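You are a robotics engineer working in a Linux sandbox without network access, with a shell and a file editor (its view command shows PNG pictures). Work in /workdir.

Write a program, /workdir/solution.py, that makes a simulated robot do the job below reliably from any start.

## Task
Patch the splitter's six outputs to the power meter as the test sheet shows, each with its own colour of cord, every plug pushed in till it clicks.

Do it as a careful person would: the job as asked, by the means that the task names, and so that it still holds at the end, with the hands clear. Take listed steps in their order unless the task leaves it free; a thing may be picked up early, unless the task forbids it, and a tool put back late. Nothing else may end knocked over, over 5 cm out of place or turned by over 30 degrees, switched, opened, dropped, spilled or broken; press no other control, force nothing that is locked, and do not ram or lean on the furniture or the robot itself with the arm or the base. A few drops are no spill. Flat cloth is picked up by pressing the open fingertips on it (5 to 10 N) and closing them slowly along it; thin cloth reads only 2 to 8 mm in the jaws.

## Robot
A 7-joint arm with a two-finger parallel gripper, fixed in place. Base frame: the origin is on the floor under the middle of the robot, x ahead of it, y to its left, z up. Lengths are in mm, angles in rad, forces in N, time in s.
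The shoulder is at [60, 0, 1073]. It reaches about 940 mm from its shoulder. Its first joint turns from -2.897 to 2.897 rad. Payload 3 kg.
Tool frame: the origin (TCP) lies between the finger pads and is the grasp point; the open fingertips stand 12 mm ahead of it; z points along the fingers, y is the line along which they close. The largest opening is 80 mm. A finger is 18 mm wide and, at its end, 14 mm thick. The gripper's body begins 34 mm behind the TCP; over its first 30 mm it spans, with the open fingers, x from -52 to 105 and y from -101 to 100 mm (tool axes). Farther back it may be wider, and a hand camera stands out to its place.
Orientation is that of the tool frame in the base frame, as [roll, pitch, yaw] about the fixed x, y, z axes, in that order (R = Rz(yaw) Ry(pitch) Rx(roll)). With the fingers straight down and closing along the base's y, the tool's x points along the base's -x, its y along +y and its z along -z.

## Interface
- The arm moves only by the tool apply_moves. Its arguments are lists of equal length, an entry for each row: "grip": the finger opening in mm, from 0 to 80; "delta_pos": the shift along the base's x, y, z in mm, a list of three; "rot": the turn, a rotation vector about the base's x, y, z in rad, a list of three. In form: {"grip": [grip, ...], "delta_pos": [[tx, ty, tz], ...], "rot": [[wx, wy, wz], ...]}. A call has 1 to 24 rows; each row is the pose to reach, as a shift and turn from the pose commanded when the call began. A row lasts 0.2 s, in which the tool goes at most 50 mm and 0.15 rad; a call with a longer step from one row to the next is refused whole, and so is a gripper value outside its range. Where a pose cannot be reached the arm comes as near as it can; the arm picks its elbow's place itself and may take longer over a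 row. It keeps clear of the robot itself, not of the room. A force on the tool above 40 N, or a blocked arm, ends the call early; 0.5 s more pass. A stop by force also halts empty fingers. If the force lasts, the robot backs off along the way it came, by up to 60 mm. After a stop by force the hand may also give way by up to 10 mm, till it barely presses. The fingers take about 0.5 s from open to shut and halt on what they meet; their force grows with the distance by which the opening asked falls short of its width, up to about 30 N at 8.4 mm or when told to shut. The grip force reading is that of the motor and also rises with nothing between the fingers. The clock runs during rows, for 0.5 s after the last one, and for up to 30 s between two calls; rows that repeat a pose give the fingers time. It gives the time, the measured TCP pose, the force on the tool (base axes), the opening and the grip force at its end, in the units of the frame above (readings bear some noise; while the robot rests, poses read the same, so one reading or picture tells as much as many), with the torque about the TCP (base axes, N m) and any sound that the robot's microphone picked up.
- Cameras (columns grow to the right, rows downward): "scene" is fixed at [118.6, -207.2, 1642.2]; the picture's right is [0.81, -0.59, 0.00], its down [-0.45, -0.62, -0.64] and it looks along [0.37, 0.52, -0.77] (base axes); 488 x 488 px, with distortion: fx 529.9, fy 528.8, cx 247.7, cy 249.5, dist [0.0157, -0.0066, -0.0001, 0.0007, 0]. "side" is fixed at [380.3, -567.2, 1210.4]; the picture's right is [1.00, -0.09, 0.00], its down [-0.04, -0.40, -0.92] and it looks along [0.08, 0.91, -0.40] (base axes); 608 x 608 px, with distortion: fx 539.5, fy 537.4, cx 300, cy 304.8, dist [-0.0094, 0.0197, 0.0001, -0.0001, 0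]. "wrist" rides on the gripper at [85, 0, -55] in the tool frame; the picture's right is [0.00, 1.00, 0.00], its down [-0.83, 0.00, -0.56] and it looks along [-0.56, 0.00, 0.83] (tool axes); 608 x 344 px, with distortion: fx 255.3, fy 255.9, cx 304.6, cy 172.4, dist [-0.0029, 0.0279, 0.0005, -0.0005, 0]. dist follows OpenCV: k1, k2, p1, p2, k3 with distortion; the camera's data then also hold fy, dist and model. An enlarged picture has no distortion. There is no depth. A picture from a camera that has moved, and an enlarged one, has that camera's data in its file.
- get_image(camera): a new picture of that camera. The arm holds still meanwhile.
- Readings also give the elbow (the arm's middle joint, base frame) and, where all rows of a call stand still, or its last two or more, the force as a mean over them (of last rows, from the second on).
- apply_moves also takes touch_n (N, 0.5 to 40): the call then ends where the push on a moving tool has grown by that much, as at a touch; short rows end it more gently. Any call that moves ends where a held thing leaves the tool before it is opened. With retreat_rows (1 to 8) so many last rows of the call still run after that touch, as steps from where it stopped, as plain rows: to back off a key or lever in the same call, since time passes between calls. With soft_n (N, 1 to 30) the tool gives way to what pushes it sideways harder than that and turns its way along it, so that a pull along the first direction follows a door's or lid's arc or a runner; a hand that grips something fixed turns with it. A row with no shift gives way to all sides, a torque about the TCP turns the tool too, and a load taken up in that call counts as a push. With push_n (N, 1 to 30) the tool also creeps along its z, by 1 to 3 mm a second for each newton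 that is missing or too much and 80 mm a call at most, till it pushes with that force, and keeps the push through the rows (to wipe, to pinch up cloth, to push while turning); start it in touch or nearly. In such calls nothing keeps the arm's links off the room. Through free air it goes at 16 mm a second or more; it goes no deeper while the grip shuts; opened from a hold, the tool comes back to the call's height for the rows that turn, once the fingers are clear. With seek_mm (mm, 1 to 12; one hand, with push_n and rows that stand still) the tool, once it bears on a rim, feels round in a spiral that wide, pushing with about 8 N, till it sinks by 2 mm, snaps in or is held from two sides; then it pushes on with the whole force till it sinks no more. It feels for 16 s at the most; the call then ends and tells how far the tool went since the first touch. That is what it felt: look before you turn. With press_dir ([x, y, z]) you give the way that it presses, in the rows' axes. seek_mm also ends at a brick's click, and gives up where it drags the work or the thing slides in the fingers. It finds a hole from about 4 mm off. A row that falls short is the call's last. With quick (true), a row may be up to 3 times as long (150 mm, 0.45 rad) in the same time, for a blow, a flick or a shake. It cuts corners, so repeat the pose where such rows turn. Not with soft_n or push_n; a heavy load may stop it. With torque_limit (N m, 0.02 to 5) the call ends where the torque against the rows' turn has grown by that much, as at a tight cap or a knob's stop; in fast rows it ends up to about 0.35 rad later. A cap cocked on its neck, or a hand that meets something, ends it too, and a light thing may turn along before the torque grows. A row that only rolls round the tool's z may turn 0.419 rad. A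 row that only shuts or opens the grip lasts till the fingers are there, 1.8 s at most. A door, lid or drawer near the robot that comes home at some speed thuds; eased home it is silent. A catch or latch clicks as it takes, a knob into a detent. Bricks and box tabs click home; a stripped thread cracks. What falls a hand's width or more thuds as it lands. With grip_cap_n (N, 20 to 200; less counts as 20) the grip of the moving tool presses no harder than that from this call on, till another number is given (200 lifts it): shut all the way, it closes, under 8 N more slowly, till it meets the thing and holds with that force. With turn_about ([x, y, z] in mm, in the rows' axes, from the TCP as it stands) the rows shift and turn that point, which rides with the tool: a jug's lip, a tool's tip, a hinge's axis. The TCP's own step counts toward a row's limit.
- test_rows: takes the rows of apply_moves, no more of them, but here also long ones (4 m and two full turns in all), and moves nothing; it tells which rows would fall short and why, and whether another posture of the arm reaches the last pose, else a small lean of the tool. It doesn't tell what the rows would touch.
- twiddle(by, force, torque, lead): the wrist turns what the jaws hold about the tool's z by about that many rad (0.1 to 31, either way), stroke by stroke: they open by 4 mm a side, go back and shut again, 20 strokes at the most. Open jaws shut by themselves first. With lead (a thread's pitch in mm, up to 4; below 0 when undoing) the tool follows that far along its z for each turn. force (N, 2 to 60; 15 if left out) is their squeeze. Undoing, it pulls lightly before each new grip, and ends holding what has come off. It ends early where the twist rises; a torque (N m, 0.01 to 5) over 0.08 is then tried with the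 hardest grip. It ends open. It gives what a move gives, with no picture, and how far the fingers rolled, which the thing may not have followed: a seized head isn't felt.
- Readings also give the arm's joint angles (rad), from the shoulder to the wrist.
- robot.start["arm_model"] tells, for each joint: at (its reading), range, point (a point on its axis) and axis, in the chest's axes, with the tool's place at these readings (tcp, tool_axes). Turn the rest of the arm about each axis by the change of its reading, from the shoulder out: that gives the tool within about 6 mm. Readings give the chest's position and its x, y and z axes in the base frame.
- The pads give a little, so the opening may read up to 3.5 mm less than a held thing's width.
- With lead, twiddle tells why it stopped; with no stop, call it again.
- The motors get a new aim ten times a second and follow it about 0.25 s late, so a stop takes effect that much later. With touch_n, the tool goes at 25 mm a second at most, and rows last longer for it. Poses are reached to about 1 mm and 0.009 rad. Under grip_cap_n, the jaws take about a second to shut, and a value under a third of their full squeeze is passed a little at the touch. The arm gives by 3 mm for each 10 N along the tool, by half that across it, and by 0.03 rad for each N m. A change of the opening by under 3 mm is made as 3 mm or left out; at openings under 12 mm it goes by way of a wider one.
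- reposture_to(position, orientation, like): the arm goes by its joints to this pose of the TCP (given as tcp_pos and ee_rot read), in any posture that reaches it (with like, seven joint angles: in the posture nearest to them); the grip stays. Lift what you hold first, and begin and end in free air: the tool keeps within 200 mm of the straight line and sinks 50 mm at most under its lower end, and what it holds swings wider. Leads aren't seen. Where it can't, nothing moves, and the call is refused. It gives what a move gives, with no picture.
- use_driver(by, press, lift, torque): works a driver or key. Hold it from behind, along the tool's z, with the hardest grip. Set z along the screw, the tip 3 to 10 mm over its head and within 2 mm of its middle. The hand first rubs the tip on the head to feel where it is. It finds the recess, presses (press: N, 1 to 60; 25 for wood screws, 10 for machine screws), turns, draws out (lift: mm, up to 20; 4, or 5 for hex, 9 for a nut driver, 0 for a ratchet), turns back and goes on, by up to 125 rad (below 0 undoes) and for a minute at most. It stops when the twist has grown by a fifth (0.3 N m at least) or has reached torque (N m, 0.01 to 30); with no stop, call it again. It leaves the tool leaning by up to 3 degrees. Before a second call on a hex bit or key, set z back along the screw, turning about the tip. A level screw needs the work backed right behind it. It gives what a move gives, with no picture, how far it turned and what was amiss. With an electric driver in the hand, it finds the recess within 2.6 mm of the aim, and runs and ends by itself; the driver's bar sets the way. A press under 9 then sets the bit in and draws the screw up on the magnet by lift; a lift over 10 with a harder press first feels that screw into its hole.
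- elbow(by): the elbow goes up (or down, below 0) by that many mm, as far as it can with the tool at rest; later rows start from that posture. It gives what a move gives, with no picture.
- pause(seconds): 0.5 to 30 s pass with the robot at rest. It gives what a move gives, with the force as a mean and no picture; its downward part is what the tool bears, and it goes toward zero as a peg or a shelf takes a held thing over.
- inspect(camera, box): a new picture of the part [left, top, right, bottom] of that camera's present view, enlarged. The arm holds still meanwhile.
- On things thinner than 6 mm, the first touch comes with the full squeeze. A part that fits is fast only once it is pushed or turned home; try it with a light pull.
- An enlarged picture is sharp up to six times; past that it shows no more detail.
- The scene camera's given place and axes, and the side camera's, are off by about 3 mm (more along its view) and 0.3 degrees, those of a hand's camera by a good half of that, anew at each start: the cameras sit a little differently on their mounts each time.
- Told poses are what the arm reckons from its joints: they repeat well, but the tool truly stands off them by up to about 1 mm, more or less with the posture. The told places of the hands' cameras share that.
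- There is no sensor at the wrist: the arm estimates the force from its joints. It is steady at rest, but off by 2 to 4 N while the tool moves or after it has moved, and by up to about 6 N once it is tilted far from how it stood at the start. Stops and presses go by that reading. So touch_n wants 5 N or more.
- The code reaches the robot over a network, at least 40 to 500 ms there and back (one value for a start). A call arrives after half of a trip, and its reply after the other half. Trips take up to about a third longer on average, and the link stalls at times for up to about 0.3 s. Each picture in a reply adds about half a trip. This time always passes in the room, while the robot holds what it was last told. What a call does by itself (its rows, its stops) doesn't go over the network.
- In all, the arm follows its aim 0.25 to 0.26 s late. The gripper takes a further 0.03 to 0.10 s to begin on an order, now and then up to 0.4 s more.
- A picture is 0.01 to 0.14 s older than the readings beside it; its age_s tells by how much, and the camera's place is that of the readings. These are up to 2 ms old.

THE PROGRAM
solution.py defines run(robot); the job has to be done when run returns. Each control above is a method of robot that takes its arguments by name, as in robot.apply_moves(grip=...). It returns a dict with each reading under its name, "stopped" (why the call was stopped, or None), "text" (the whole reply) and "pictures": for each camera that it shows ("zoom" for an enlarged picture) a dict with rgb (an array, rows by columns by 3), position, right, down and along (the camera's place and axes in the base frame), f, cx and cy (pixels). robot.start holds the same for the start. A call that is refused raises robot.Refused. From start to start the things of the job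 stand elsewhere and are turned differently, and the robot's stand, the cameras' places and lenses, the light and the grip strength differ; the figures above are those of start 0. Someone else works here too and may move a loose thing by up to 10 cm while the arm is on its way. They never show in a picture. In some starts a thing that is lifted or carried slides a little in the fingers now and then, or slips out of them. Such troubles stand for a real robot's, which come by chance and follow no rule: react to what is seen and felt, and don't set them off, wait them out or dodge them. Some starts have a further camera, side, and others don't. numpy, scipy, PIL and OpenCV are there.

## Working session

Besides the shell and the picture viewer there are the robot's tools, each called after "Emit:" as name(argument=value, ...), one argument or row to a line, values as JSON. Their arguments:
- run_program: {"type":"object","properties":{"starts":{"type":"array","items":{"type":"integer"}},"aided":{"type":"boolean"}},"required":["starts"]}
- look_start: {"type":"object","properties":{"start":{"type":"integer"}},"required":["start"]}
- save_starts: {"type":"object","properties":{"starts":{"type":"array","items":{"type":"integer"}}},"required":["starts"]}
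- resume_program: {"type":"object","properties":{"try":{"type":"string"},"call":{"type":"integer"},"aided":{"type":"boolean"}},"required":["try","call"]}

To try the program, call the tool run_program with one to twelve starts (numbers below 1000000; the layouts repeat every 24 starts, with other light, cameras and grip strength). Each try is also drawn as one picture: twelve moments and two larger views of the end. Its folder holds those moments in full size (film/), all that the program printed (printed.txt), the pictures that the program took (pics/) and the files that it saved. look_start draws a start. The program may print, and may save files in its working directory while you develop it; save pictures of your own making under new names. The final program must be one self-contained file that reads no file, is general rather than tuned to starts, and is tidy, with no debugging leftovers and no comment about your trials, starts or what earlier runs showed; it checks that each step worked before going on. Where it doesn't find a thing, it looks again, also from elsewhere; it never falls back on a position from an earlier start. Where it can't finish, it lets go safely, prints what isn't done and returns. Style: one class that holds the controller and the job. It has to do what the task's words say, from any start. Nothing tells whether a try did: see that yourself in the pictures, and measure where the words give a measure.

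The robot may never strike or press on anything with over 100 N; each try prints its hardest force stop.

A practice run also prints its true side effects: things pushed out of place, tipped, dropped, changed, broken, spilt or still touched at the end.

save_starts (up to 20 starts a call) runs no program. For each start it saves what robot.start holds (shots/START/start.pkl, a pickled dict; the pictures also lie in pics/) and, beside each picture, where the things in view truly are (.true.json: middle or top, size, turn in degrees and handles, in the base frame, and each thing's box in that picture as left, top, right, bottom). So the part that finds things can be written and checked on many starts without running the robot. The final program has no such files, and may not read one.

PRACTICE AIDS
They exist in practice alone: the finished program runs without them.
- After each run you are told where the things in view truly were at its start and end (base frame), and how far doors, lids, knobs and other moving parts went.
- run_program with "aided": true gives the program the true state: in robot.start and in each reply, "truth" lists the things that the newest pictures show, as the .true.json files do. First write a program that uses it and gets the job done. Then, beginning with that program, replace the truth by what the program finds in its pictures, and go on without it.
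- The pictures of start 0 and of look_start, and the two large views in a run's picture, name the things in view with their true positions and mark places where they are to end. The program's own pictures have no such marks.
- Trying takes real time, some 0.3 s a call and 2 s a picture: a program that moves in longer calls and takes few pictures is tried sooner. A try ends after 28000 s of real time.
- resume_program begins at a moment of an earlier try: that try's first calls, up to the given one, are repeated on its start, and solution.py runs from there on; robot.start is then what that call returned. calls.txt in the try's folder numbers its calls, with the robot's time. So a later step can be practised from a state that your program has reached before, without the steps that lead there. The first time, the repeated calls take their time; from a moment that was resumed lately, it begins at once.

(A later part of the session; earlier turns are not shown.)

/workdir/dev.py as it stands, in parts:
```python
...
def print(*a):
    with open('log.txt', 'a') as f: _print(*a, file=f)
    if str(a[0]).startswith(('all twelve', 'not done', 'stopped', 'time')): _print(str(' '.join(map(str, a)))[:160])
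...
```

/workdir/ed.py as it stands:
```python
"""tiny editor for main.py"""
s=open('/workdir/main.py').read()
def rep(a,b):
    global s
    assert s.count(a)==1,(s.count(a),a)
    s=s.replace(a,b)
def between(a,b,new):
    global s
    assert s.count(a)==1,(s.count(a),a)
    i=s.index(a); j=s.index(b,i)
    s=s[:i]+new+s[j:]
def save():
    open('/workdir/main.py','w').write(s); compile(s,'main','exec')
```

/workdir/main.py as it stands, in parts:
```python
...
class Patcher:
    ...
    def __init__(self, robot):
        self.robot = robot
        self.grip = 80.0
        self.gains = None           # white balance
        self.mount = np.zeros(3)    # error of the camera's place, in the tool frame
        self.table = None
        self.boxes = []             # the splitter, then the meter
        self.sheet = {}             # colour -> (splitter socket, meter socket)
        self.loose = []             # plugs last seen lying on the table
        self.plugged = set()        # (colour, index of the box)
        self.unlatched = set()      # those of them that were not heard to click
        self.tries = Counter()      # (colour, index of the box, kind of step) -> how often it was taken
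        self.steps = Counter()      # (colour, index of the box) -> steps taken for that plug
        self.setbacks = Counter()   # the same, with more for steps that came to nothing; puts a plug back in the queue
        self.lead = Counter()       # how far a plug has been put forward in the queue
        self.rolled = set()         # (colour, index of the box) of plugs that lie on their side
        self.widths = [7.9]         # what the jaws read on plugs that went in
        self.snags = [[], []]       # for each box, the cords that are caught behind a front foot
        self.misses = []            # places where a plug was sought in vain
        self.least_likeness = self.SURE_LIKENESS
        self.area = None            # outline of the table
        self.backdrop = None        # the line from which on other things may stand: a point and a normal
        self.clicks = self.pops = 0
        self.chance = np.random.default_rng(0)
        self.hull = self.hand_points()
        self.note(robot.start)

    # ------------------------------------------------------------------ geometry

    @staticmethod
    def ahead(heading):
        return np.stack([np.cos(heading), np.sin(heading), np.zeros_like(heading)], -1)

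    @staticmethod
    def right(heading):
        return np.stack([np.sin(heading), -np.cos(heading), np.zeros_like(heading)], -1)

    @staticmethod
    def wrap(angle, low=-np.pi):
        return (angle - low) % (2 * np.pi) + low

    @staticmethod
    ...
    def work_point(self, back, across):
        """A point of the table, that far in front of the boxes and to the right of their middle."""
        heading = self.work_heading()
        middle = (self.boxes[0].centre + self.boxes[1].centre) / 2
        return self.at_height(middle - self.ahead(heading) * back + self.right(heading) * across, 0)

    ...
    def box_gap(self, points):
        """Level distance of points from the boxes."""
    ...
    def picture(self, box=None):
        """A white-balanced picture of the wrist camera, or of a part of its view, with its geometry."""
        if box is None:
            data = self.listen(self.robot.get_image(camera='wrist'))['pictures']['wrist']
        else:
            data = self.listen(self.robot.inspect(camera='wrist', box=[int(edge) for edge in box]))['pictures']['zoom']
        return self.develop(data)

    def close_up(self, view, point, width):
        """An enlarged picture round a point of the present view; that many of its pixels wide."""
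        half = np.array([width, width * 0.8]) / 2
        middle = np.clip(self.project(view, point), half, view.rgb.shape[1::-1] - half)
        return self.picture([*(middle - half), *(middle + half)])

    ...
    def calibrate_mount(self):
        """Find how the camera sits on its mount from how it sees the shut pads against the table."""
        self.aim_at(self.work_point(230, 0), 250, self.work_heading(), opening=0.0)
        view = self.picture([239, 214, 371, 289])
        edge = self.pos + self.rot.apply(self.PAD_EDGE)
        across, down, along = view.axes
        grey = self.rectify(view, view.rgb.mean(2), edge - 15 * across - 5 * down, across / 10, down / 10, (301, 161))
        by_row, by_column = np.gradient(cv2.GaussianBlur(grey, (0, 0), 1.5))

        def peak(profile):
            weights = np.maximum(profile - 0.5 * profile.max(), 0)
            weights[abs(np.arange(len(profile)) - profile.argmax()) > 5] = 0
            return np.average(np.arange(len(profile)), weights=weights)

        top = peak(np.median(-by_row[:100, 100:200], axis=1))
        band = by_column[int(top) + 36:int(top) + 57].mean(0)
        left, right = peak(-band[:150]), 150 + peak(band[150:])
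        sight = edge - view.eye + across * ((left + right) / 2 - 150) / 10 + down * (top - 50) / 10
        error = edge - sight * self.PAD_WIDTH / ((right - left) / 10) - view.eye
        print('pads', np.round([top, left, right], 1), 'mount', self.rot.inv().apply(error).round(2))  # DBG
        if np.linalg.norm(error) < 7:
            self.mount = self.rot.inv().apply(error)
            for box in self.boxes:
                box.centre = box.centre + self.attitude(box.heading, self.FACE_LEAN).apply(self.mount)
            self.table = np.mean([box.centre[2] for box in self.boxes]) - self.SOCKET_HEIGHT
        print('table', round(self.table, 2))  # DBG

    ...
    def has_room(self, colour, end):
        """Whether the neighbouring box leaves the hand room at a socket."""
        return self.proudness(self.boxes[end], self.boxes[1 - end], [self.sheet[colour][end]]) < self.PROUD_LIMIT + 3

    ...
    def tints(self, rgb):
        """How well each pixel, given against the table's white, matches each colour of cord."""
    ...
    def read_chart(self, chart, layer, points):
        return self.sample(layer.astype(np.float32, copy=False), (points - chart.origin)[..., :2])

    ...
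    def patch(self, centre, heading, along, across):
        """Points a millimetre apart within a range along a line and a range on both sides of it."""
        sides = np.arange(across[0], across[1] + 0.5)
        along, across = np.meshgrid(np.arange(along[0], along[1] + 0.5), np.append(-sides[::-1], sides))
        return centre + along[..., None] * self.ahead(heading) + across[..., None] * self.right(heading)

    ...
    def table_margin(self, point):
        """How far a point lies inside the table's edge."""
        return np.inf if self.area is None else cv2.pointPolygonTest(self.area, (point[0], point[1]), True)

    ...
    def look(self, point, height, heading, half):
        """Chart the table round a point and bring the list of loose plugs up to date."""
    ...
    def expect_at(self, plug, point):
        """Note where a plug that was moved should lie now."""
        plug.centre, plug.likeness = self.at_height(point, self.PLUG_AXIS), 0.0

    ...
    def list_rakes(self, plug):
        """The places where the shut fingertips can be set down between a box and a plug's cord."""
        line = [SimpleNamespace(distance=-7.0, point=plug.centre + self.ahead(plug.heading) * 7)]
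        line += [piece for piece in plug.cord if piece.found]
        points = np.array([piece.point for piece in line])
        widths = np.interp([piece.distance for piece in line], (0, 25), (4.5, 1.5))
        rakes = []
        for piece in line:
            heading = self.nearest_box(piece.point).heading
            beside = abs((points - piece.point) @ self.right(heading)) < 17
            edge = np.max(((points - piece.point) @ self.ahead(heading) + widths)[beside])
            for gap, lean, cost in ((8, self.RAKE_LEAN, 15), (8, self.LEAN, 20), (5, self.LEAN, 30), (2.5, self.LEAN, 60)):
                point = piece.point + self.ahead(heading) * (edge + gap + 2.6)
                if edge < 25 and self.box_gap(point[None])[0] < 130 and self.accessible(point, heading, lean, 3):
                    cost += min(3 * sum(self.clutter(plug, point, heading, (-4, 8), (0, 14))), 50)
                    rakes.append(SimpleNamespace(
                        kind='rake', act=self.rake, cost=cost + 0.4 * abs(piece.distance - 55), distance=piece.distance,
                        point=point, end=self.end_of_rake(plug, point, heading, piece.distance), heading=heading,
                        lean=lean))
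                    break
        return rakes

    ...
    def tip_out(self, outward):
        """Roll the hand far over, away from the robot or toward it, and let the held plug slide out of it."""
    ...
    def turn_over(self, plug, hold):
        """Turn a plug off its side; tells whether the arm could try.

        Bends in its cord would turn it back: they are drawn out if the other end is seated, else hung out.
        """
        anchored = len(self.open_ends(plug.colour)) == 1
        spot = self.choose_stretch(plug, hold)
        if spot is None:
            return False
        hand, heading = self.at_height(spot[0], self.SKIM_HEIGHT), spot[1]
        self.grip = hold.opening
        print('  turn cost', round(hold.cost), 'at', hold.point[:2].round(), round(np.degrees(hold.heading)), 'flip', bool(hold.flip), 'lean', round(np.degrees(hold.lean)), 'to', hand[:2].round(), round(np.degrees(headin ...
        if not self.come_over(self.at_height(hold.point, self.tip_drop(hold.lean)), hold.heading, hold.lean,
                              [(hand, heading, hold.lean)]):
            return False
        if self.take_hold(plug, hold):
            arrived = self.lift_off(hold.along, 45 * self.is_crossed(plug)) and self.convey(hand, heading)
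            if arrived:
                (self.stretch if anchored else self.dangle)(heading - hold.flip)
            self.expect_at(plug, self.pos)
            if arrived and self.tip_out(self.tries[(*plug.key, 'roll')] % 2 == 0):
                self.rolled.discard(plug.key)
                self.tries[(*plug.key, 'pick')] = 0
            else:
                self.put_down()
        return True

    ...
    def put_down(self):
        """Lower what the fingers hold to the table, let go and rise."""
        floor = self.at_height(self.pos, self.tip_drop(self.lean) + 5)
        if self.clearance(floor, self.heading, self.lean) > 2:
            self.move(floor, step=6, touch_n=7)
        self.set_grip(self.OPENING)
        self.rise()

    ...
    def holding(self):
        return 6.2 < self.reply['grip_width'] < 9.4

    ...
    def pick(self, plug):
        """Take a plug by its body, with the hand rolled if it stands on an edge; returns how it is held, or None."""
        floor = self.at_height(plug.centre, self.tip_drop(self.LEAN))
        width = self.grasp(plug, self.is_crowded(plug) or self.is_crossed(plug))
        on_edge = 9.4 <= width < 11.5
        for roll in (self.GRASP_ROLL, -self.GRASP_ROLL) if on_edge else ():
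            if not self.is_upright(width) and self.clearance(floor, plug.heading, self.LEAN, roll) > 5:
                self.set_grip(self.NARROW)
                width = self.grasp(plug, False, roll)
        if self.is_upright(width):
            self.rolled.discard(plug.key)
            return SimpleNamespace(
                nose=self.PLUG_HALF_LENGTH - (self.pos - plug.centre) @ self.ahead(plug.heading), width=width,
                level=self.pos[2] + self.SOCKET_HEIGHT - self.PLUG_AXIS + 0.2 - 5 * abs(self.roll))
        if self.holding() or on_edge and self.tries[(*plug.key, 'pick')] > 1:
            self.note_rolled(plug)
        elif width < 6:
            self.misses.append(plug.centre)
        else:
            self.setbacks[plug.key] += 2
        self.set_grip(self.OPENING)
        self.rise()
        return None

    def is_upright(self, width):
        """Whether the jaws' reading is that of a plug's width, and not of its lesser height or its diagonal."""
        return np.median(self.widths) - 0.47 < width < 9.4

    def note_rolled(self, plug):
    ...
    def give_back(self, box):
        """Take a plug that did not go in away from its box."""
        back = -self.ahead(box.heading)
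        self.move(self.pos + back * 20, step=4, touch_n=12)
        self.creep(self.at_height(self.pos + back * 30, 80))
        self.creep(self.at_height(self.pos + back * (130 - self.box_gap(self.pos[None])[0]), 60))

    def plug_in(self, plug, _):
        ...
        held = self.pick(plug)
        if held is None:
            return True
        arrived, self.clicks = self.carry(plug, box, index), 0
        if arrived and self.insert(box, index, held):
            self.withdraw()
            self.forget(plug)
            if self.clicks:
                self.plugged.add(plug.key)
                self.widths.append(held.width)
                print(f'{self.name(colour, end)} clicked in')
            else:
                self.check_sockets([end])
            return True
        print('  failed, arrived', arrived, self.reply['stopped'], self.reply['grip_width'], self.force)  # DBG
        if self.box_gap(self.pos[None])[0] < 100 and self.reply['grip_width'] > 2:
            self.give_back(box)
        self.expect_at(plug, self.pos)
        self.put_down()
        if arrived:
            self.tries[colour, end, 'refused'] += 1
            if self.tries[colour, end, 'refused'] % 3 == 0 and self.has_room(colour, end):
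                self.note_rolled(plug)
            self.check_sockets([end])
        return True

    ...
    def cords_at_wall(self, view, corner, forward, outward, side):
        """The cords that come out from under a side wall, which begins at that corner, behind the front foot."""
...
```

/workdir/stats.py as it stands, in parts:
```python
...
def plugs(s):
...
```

```bash
cd /workdir; cat > /tmp/x.py <<'EOF'
from ed import *
rep('''            if arrived:
                (self.stretch if anchored else self.dangle)(heading - hold.flip)
            self.expect_at(plug, self.pos)
            if arrived and self.tip_out(self.tries[(*plug.key, 'roll')] % 2 == 0):
                self.rolled.discard(plug.key)
                self.tries[(*plug.key, 'pick')] = 0
            else:
                self.put_down()
''', '''            if arrived:
                (self.stretch if anchored else self.dangle)(heading - hold.flip)
                self.rolled.discard(plug.key)
                self.tries[(*plug.key, 'pick')] = 0
            self.expect_at(plug, self.pos)
            if not (arrived and self.tip_out(self.tries[(*plug.key, 'roll')] % 2 == 0)):
                self.put_down()
''')
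rep('''    def is_upright(self, width):
        """Whether the jaws' reading is that of a plug's width, and not of its lesser height or its diagonal."""
        return np.median(self.widths) - 0.47 < width < 9.4
''', '''    @staticmethod
    def is_upright(width):
        """Whether the jaws' reading is that of a plug's width, and not of its lesser height or its diagonal."""
        return 7.35 < width < 9.4
''')
rep('''        self.widths = [7.9]         # what the jaws read on plugs that went in
''', '')
rep('''                self.widths.append(held.width)
''', '')
rep('''@ self.ahead(plug.heading), width=width,
''', '''@ self.ahead(plug.heading),
''')
save()
EOF
PYTHONPATH=/workdir python3 /tmp/x.py; ls -l --time-style=full-iso runs/083_start260 runs/084_start260 | cut -c30-; ls -lt --time-style=full-iso runs/084_start260/pics | sed -n '2p;$p'; uptime; W=260 ./C 082 249
```

```text
402 1970-01-01 00:00:00.000000000 +0000 calls.txt
096 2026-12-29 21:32:26.093557411 +0000 film
416 1970-01-01 00:00:00.000000000 +0000 film.png
297 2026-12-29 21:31:49.873555883 +0000 log.txt
096 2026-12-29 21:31:58.031557379 +0000 pics
  0 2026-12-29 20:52:06.708161982 +0000 printed.txt
533 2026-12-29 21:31:58.089556230 +0000 shots.png
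463 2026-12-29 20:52:06.427039901 +0000 solution.py



325 1970-01-01 00:00:00.000000000 +0000 calls.txt
096 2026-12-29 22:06:49.353644436 +0000 film
062 1970-01-01 00:00:00.000000000 +0000 film.png
009 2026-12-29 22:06:12.026603679 +0000 log.txt
096 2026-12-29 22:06:11.710980463 +0000 pics
  3 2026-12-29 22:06:12.026603679 +0000 printed.txt
166 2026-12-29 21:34:47.255656817 +0000 solution.py
-rw-r--r-- 1 agent agent    274 1970-01-01 00:00:00.000000000 +0000 632_wrist.json
-rw-r--r-- 1 agent agent 269374 1970-01-01 00:00:00.000000000 +0000 968_wrist.png
 22:27:41 up 20:44,  0 users,  load average: 0.00, 0.00, 0.00
39 red0 (277,670,133) .98 t0|rake d 150 c54 stroke 194|h1.1|
65 gre1 (605,349,-46) .98 t0|rake d 190 c74 stroke 220|h0.8|
94 gre0 (221,736,108) .96 t0|rake d 55 c15 stroke 90|h0.5|
115 gre0 (154,689,139) .98 t1 D|sweep d 0 c25 stroke 90|h0.4|
141 red1 (641,269,-17) .98 t0|rake d 55 c15 stroke 72|h0.2|
162 red0 (256,573,75) .98 t1 D X|sweep d 0 c25 stroke 83|h3.1|
185 bro0 (174,606,142) .98 t0 D|phigh 3.2 8 |insert 0 -0.1 z 0.2|insert 0 -0.4 z 0.5|OK|S0|
256 red0 (230,544,92) .99 t2 D|sweep d 0 c55 stroke 86|h0.1|
278 blu0 (223,478,107) .92 t0 D OK
322 gre0 (182,675,132) .98 t2|rake d 50 c48 stroke 45|h0.1|
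342 gre0 (165,662,129) .99 t3|R-3 c66 154 sk25 132 body|h3.4|w8|
372 red0 (226,548,83) .96 t3 D X|phigh 3.8 8 |insert 0 -0.3 z -0.7|OK|short [174 -200 29] 0.851 [1.23, 0.74, -0.04, 1.45, 2.85, -0.57, -2.49]|short [171 -195 29] 0.842 [1.21, 0.73, -0.03, 1.46, 2.86, -0.57, -2.5]|
439 gre1 (492,349,3) .98 t1 D OK
476 bro1 (404,323,-78) .9 t0 D X|phigh 4.3 8 |insert 0 -0.3 z -0.3|OK|
538 ora0 (162,490,94) .96 t0 D|phigh 3.2 7.8 |insert 0 -0.4 z 0.1|insert 0 -0.4 z 0.7|seek -1.2|insert 0 -0.1 z 4.3|rm 44.8 14.8 moved 1.9|check 0 [(inf, 'orange', 0)]|the orange plug at output 2 was pressed home|
660 yel1 (413,280,-2) .97 t0 D|pdeep -0.3 8 |OK|S0|
706 blu1 (485,368,-112) .96 t0 X|drag h11|
728 blu1 (436,325,-114) .98 t1|R-3 c70 66 sk-180 193 body|h3.5|w7.2|
760 blu1 (492,324,-38) .99 t2|rake d 15 c31 stroke 45|h-0.1|
781 blu1 (462,298,-54) .97 t3 D|phigh 3.8 7.2 |
802 blu1 (460,298,-56) .98 t4 D|turn c-260 -56 flip False -65 True|h3.4|w7.2|taut 1.3 stopped in r [-3 2.4 -1.5]|tip? -65 12|tip -65 93 None 7.2|
848 blu1 (448,190,-68) .98 t5 D|pdeep 0.1 10.8 |pdeep -0.4 7 0.24434609527920614|pdeep -0.3 7 -0.24434609527920614|
884 blu1 (446,186,-69) .99 t6 D|turn c-228 -69 flip False -65 True|h3.8|w7|taut 1.2 stopped in r [-2.9 3.1 0.4]|tip? 65 182|short [0 -0 0] 0.056 [2.26, 1.65, -1.03, 2.41, 2.77, 0.2, 0.55]|tip 62 93 None 7|short [-26 2 22] 0 [2.26, 1.65, -1.04, 2.42, 2.77, 0.2,
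926 blu1 (498,203,-52) .98 t7 D|pdeep 0 10.6 |pdeep -0.5 7.4 0.24434609527920614|pdeep -0.2 7.2 -0.24434609527920614|
965 blu1 (495,201,-54) .98 t8 D|turn c-176 -54 flip False -65 True|h3.7|w7|taut 1.2 stopped in r [-2.8 3.3 -1 ]|tip? -65 11|tip -65 93 None 7|
1008 blu1 (458,191,-63) .98 t9 D|pdeep -0.1 7.6 |insert 0 -0.2 z -0.4|insert 0 -0.1 z -1.2|insert 0 -0.3 z -0.9|failed, arrived True None 7.4 [2.7 4.6 -3 ]|rm 41 17.1 moved 0.3|
1108 blu1 (435,390,46) .96 t10 D X|phigh 3.8 7.6 |insert 0 -0.4 z 0.3|insert 0 0.4 z -0.5|seek -6.5|insert 0 1 z 3.4|failed, arrived True None 7.4 [1.8 3.5 -1.4]|rm 41 17.1 moved 0.4|
1202 blu1 (435,390,43) .96 t11 D X|R-3 c143 43 lean 8 43 body|h4.3|w7.6|
1232 blu1 (486,307,45) .99 t12 D|phigh 3.2 7.8 |insert 0 -0.3 z 0|insert 0 0.2 z 0.1|seek -3.4|OK|
1330 gre0 (118,633,146) .98 t4 D OK
1373 ora1 (550,242,-18) .95 t0 D OK
1418 red1 (592,241,-10) .99 t1 D OK
1460 yel0 (111,694,113) .98 t0 D|pdeep 0.3 8 |OK|rm 44.6 10.7 moved 1.6|rm 40.9 11.3 moved 0.3|all twelve plugs are seated|time 1510
```

```bash
cd /workdir; grep -H "failed, arrived True" runs/0[5-8]*/log.txt | cut -c6-90
```

```text
050_start14/log.txt:  failed, arrived True None 7.8 [15.8 17.7  2.3]
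050_start14/log.txt:  failed, arrived True None 7.8 [ 0.9  1.5 -0.7]
050_start2/log.txt:  failed, arrived True None 7.0 [-1.7 -0.2  0. ]
063_start2/log.txt:  failed, arrived True None 7.0 [0.4 0.7 0. ]
063_start2/log.txt:  failed, arrived True None 7.2 [0.4 0.9 0.4]
065_start110/log.txt:  failed, arrived True None 7.9 [ 0.3 -2.5 -1.9]
065_start110/log.txt:  failed, arrived True None 7.8 [ 1.1 -2.5 -2. ]
065_start118/log.txt:  failed, arrived True None 8.1 [-0.4 -0.2  1.4]
065_start118/log.txt:  failed, arrived True None 0.0 [-0.2 -0.1  2. ]
065_start119/log.txt:  failed, arrived True None 0.0 [-1.  -0.3 -0.7]
073_start206/log.txt:  failed, arrived True None 7.8 [-10.7  -1.6  -5.3]
074_start196/log.txt:  failed, arrived True None 7.0 [-0.1 -1.2  0.5]
074_start196/log.txt:  failed, arrived True None 0.0 [-0.5 -1.3  0.1]
074_start210/log.txt:  failed, arrived True None 7.1 [ 1.  -2.2 -0.3]
074_start210/log.txt:  failed, arrived True None 7.8 [ 1.3 -0.5  0.7]
074_start210/log.txt:  failed, arrived True None 7.8 [ 1.3 -0.3 -0.7]
074_start214/log.txt:  failed, arrived True None 7.8 [-1.8  1.6 -0.2]
082_start249/log.txt:  failed, arrived True None 7.4 [ 2.7  4.6 -3. ]
082_start249/log.txt:  failed, arrived True None 7.4 [ 1.8  3.5 -1.4]
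082_start260/log.txt:  failed, arrived True None 7.2 [ 1.4  1.  -1.1]
```

```bash
cd /workdir; grep -n "widths\|def is_upright" main.py; cat > /tmp/x.py <<'EOF'
from ed import *
rep('''    @staticmethod
    def is_upright(width):
        """Whether the jaws' reading is that of a plug's width, and not of its lesser height or its diagonal."""
        return 7.35 < width < 9.4
''', '''    def is_upright(self, width):
        """Whether the jaws' reading is that of a plug's width, and not of its lesser height or its diagonal."""
        return max(np.median(self.widths) - 0.47, 7.25) < width < 9.4
''')
rep('''        self.snags = [[], []]       # for each''', '''        self.widths = [7.9]         # what the jaws read on plugs that went in
        self.snags = [[], []]       # for each''')
rep('''                self.plugged.add(plug.key)
                print(''', '''                self.plugged.add(plug.key)
                self.widths.append(held.width)
                print(''')
rep('''@ self.ahead(plug.heading),
                level=''', '''@ self.ahead(plug.heading), width=width,
                level=''')
rep('''        if self.box_gap(self.pos[None])[0] < 100 and self.reply['grip_width'] > 2:
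            self.give_back(box)
''', '''        on_side = self.holding() and not self.is_upright(self.reply['grip_width'])
        if self.box_gap(self.pos[None])[0] < 100 and self.reply['grip_width'] > 2:
            self.give_back(box)
''')
rep('''            if self.tries[colour, end, 'refused'] % 3 == 0 and self.has_room(colour, end):
''', '''            if on_side or self.tries[colour, end, 'refused'] % 3 == 0 and self.has_room(colour, end):
''')
save()
EOF
PYTHONPATH=/workdir python3 /tmp/x.py && cp main.py main_v8.py; grep -v "# DBG$" main.py | awk 'length>120{print NR": "length": "$0}'
```

```text
1073:        widths = np.interp([piece.distance for piece in line], (0, 25), (4.5, 1.5))
1078:            edge = np.max(((points - piece.point) @ self.ahead(heading) + widths)[beside])
1377:    def is_upright(width):
767: 125:         for outline, half_height in ((((-3, 4.5), (17, 4.5)), 4), (((-25, 2), (-3, 3.5)), 1), (((-40, 1.5), (-25, 1.5)), 0)):
857: 124:         for plug in sure + sorted(kept + chart.plugs[len(sure):], key=lambda plug: -min(plug.likeness, self.SURE_LIKENESS)):
875: 121:                 self.loose = [plug for plug in self.loose if plug.likeness > 0.95 or self.table_margin(plug.centre) > -5]
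989: 124:         values = self.read_chart(plug.chart, plug.chart.tints[colour], self.patch(plug.centre, plug.heading, along, across))
1071: 123:             for gap, lean, cost in ((8, self.RAKE_LEAN, 15), (8, self.LEAN, 20), (5, self.LEAN, 30), (2.5, self.LEAN, 60)):
1094: 127:             out = self.right(plug.heading) * np.copysign(1, (nose - 17 * self.ahead(other.heading)) @ self.right(plug.heading))
1138: 124:         hands = np.array([self.work_point(back, across) for back in range(120, 301, 30) for across in range(-330, 331, 30)])
1589: 124:             profile = np.convolve(np.sort(cv2.dilate(tint * seen, np.ones((7, 1), np.uint8)))[:, 3], np.ones(7) / 7, 'same')
1607: 131:             snags += self.cords_at_wall(self.close_up(self.picture(), wall + forward * 50, 150), wall, forward, right * side, side)
1744: 128:         chart = self.look(self.work_point(170, 0.3 * (seated - self.work_point(0, 0)) @ self.right(heading)), 350, heading, 450)
1816: 122:         print('all twelve plugs are seated' if self.sheet and not undone else 'not done: ' + (', '.join(undone) or 'all'))
```

```bash
cd /workdir; cat > /tmp/x.py <<'EOF'
from ed import *
rep('''        for outline, half_height in ((((-3, 4.5), (17, 4.5)), 4), (((-25, 2), (-3, 3.5)), 1), (((-40, 1.5), (-25, 1.5)), 0)):
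''', '''        body, boot, cord = ((-3, 4.5), (17, 4.5)), ((-25, 2), (-3, 3.5)), ((-40, 1.5), (-25, 1.5))
        for outline, half_height in ((body, 4), (boot, 1), (cord, 0)):
''')
rep('''        self.loose = []
        for plug in sure + sorted(kept + chart.plugs[len(sure):], key=lambda plug: -min(plug.likeness, self.SURE_LIKENESS)):
''', '''        rest = sorted(kept + chart.plugs[len(sure):], key=lambda plug: -min(plug.likeness, self.SURE_LIKENESS))
        self.loose = []
        for plug in sure + rest:
''')
rep('''                self.loose = [plug for plug in self.loose if plug.likeness > 0.95 or self.table_margin(plug.centre) > -5]
''', '''                self.loose = [plug for plug in self.loose
                              if plug.likeness > 0.95 or self.table_margin(plug.centre) > -5]
''')
rep('''        values = self.read_chart(plug.chart, plug.chart.tints[colour], self.patch(plug.centre, plug.heading, along, across))
''', '''        points = self.patch(plug.centre, plug.heading, along, across)
        values = self.read_chart(plug.chart, plug.chart.tints[colour], points)
''')
rep('''            for gap, lean, cost in ((8, self.RAKE_LEAN, 15), (8, self.LEAN, 20), (5, self.LEAN, 30), (2.5, self.LEAN, 60)):
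''', '''            for gap, lean, cost in ways:
''')
rep('''        rakes = []
        for piece in line:
''', '''        ways = (8, self.RAKE_LEAN, 15), (8, self.LEAN, 20), (5, self.LEAN, 30), (2.5, self.LEAN, 60)
        rakes = []
        for piece in line:
''')
rep('''            out = self.right(plug.heading) * np.copysign(1, (nose - 17 * self.ahead(other.heading)) @ self.right(plug.heading))
''', '''            right = self.right(plug.heading)
            out = right * np.copysign(1, (nose - 17 * self.ahead(other.heading)) @ right)
''')
rep('''        hands = np.array([self.work_point(back, across) for back in range(120, 301, 30) for across in range(-330, 331, 30)])
''', '''        hands = np.array([self.work_point(back, across)
                          for back in range(120, 301, 30) for across in range(-330, 331, 30)])
''')
rep('''            profile = np.convolve(np.sort(cv2.dilate(tint * seen, np.ones((7, 1), np.uint8)))[:, 3], np.ones(7) / 7, 'same')
''', '''            crossing = np.sort(cv2.dilate(tint * seen, np.ones((7, 1), np.uint8)))[:, 3]
            profile = np.convolve(crossing, np.ones(7) / 7, 'same')
''')
rep('''            snags += self.cords_at_wall(self.close_up(self.picture(), wall + forward * 50, 150), wall, forward, right * side, side)
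''', '''            view = self.close_up(self.picture(), wall + forward * 50, 150)
            snags += self.cords_at_wall(view, wall, forward, right * side, side)
''')
rep('''        chart = self.look(self.work_point(170, 0.3 * (seated - self.work_point(0, 0)) @ self.right(heading)), 350, heading, 450)
''', '''        across = (seated - self.work_point(0, 0)) @ self.right(heading)
        chart = self.look(self.work_point(170, 0.3 * across), 350, heading, 450)
''')
rep('''        print('all twelve plugs are seated' if self.sheet and not undone else 'not done: ' + (', '.join(undone) or 'all'))
''', '''        if not self.sheet:
            undone = ['the whole job']
        print('not done: ' + ', '.join(undone) if undone else 'all twelve plugs are seated')
''')
save()
EOF
PYTHONPATH=/workdir python3 /tmp/x.py
cat > fin.py <<'EOF'
import ast, re
s=''.join(l for l in open('/workdir/main.py') if not l.rstrip().endswith('# DBG'))
t=ast.parse(s)
open('/workdir/solution.py','w').write(s)
print(len(s.split('\n')),'lines; long:',[i+1 for i,l in enumerate(s.split('\n')) if len(l)>120])
cls=[n for n in t.body if isinstance(n,ast.ClassDef)][0]
loads={n.attr for n in ast.walk(t) if isinstance(n,ast.Attribute) and isinstance(n.ctx,ast.Load)}
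defs=[n.name for n in cls.body if isinstance(n,ast.FunctionDef)]
consts=[x.id for n in cls.body if isinstance(n,ast.Assign) for x in ast.walk(n.targets[0]) if isinstance(x,ast.Name)]
stores={n.attr for n in ast.walk(t) if isinstance(n,ast.Attribute) and isinstance(n.ctx,ast.Store)}
print('unused members',[d for d in defs+consts+list(stores) if d not in loads and d!='__init__'])
selfloads={n.attr for n in ast.walk(t) if isinstance(n,ast.Attribute) and isinstance(n.value,ast.Name) and n.value.id=='self'}
print('undefined members',selfloads-set(defs)-set(consts)-stores)
kw={k.arg for n in ast.walk(t) if isinstance(n,ast.Call) and getattr(n.func,'id','')=='SimpleNamespace' for k in n.keywords}
print('unused fields',kw-loads)
import builtins
glob={'np','cv2','Counter','SimpleNamespace','map_coordinates','median_filter','linear_sum_assignment','minimize','Rotation','UP','Patcher'}|set(dir(builtins))|set(consts)
for f in cls.body:
    if isinstance(f,ast.FunctionDef):
        st={n.id for n in ast.walk(f) if isinstance(n,ast.Name) and isinstance(n.ctx,ast.Store)}|{a.arg for n in ast.walk(f) if isinstance(n,ast.arguments) for a in n.args+([n.kwarg] if n.kwarg else [])}|{n.name for n in ast.walk(f) if isinstance(n,(ast.FunctionDef,ast.ExceptHandler)) and n is not f and n.name}
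        ld={n.id for n in ast.walk(f) if isinstance(n,ast.Name) and isinstance(n.ctx,ast.Load)}
        if st-ld-{'_'}: print('unused local',f.name,st-ld-{'_'})
        if ld-st-glob: print('undefined',f.name,ld-st-glob)
EOF
python3 fin.py; grep -n "print(" solution.py; grep -n -i "start\b" solution.py | grep "#\|\"\"\""
```

```text
1833 lines; long: []
unused members []
undefined members set()
unused fields set()
unused local calibrate_mount {'along'}
701:                    print('sheet:', ', '.join(f'{output + 1} {colour} {"ABCDEF"[channel]}'
1495:                print(f'{self.name(colour, end)} clicked in')
1537:            print(f'{self.name(*key)} was pressed home')
1820:            print('stopped:', trouble)
1828:        print('not done: ' + ', '.join(undone) if undone else 'all twelve plugs are seated')
```

```bash
cd /workdir; sed -i 's/        across, down, along = view.axes/        across, down, _ = view.axes/' main.py; python3 fin.py; cp main.py main_v9.py; cp solution.py final_v9.py; python3 -c "import solution"
```

```text
1833 lines; long: []
unused members []
undefined members set()
unused fields set()
```

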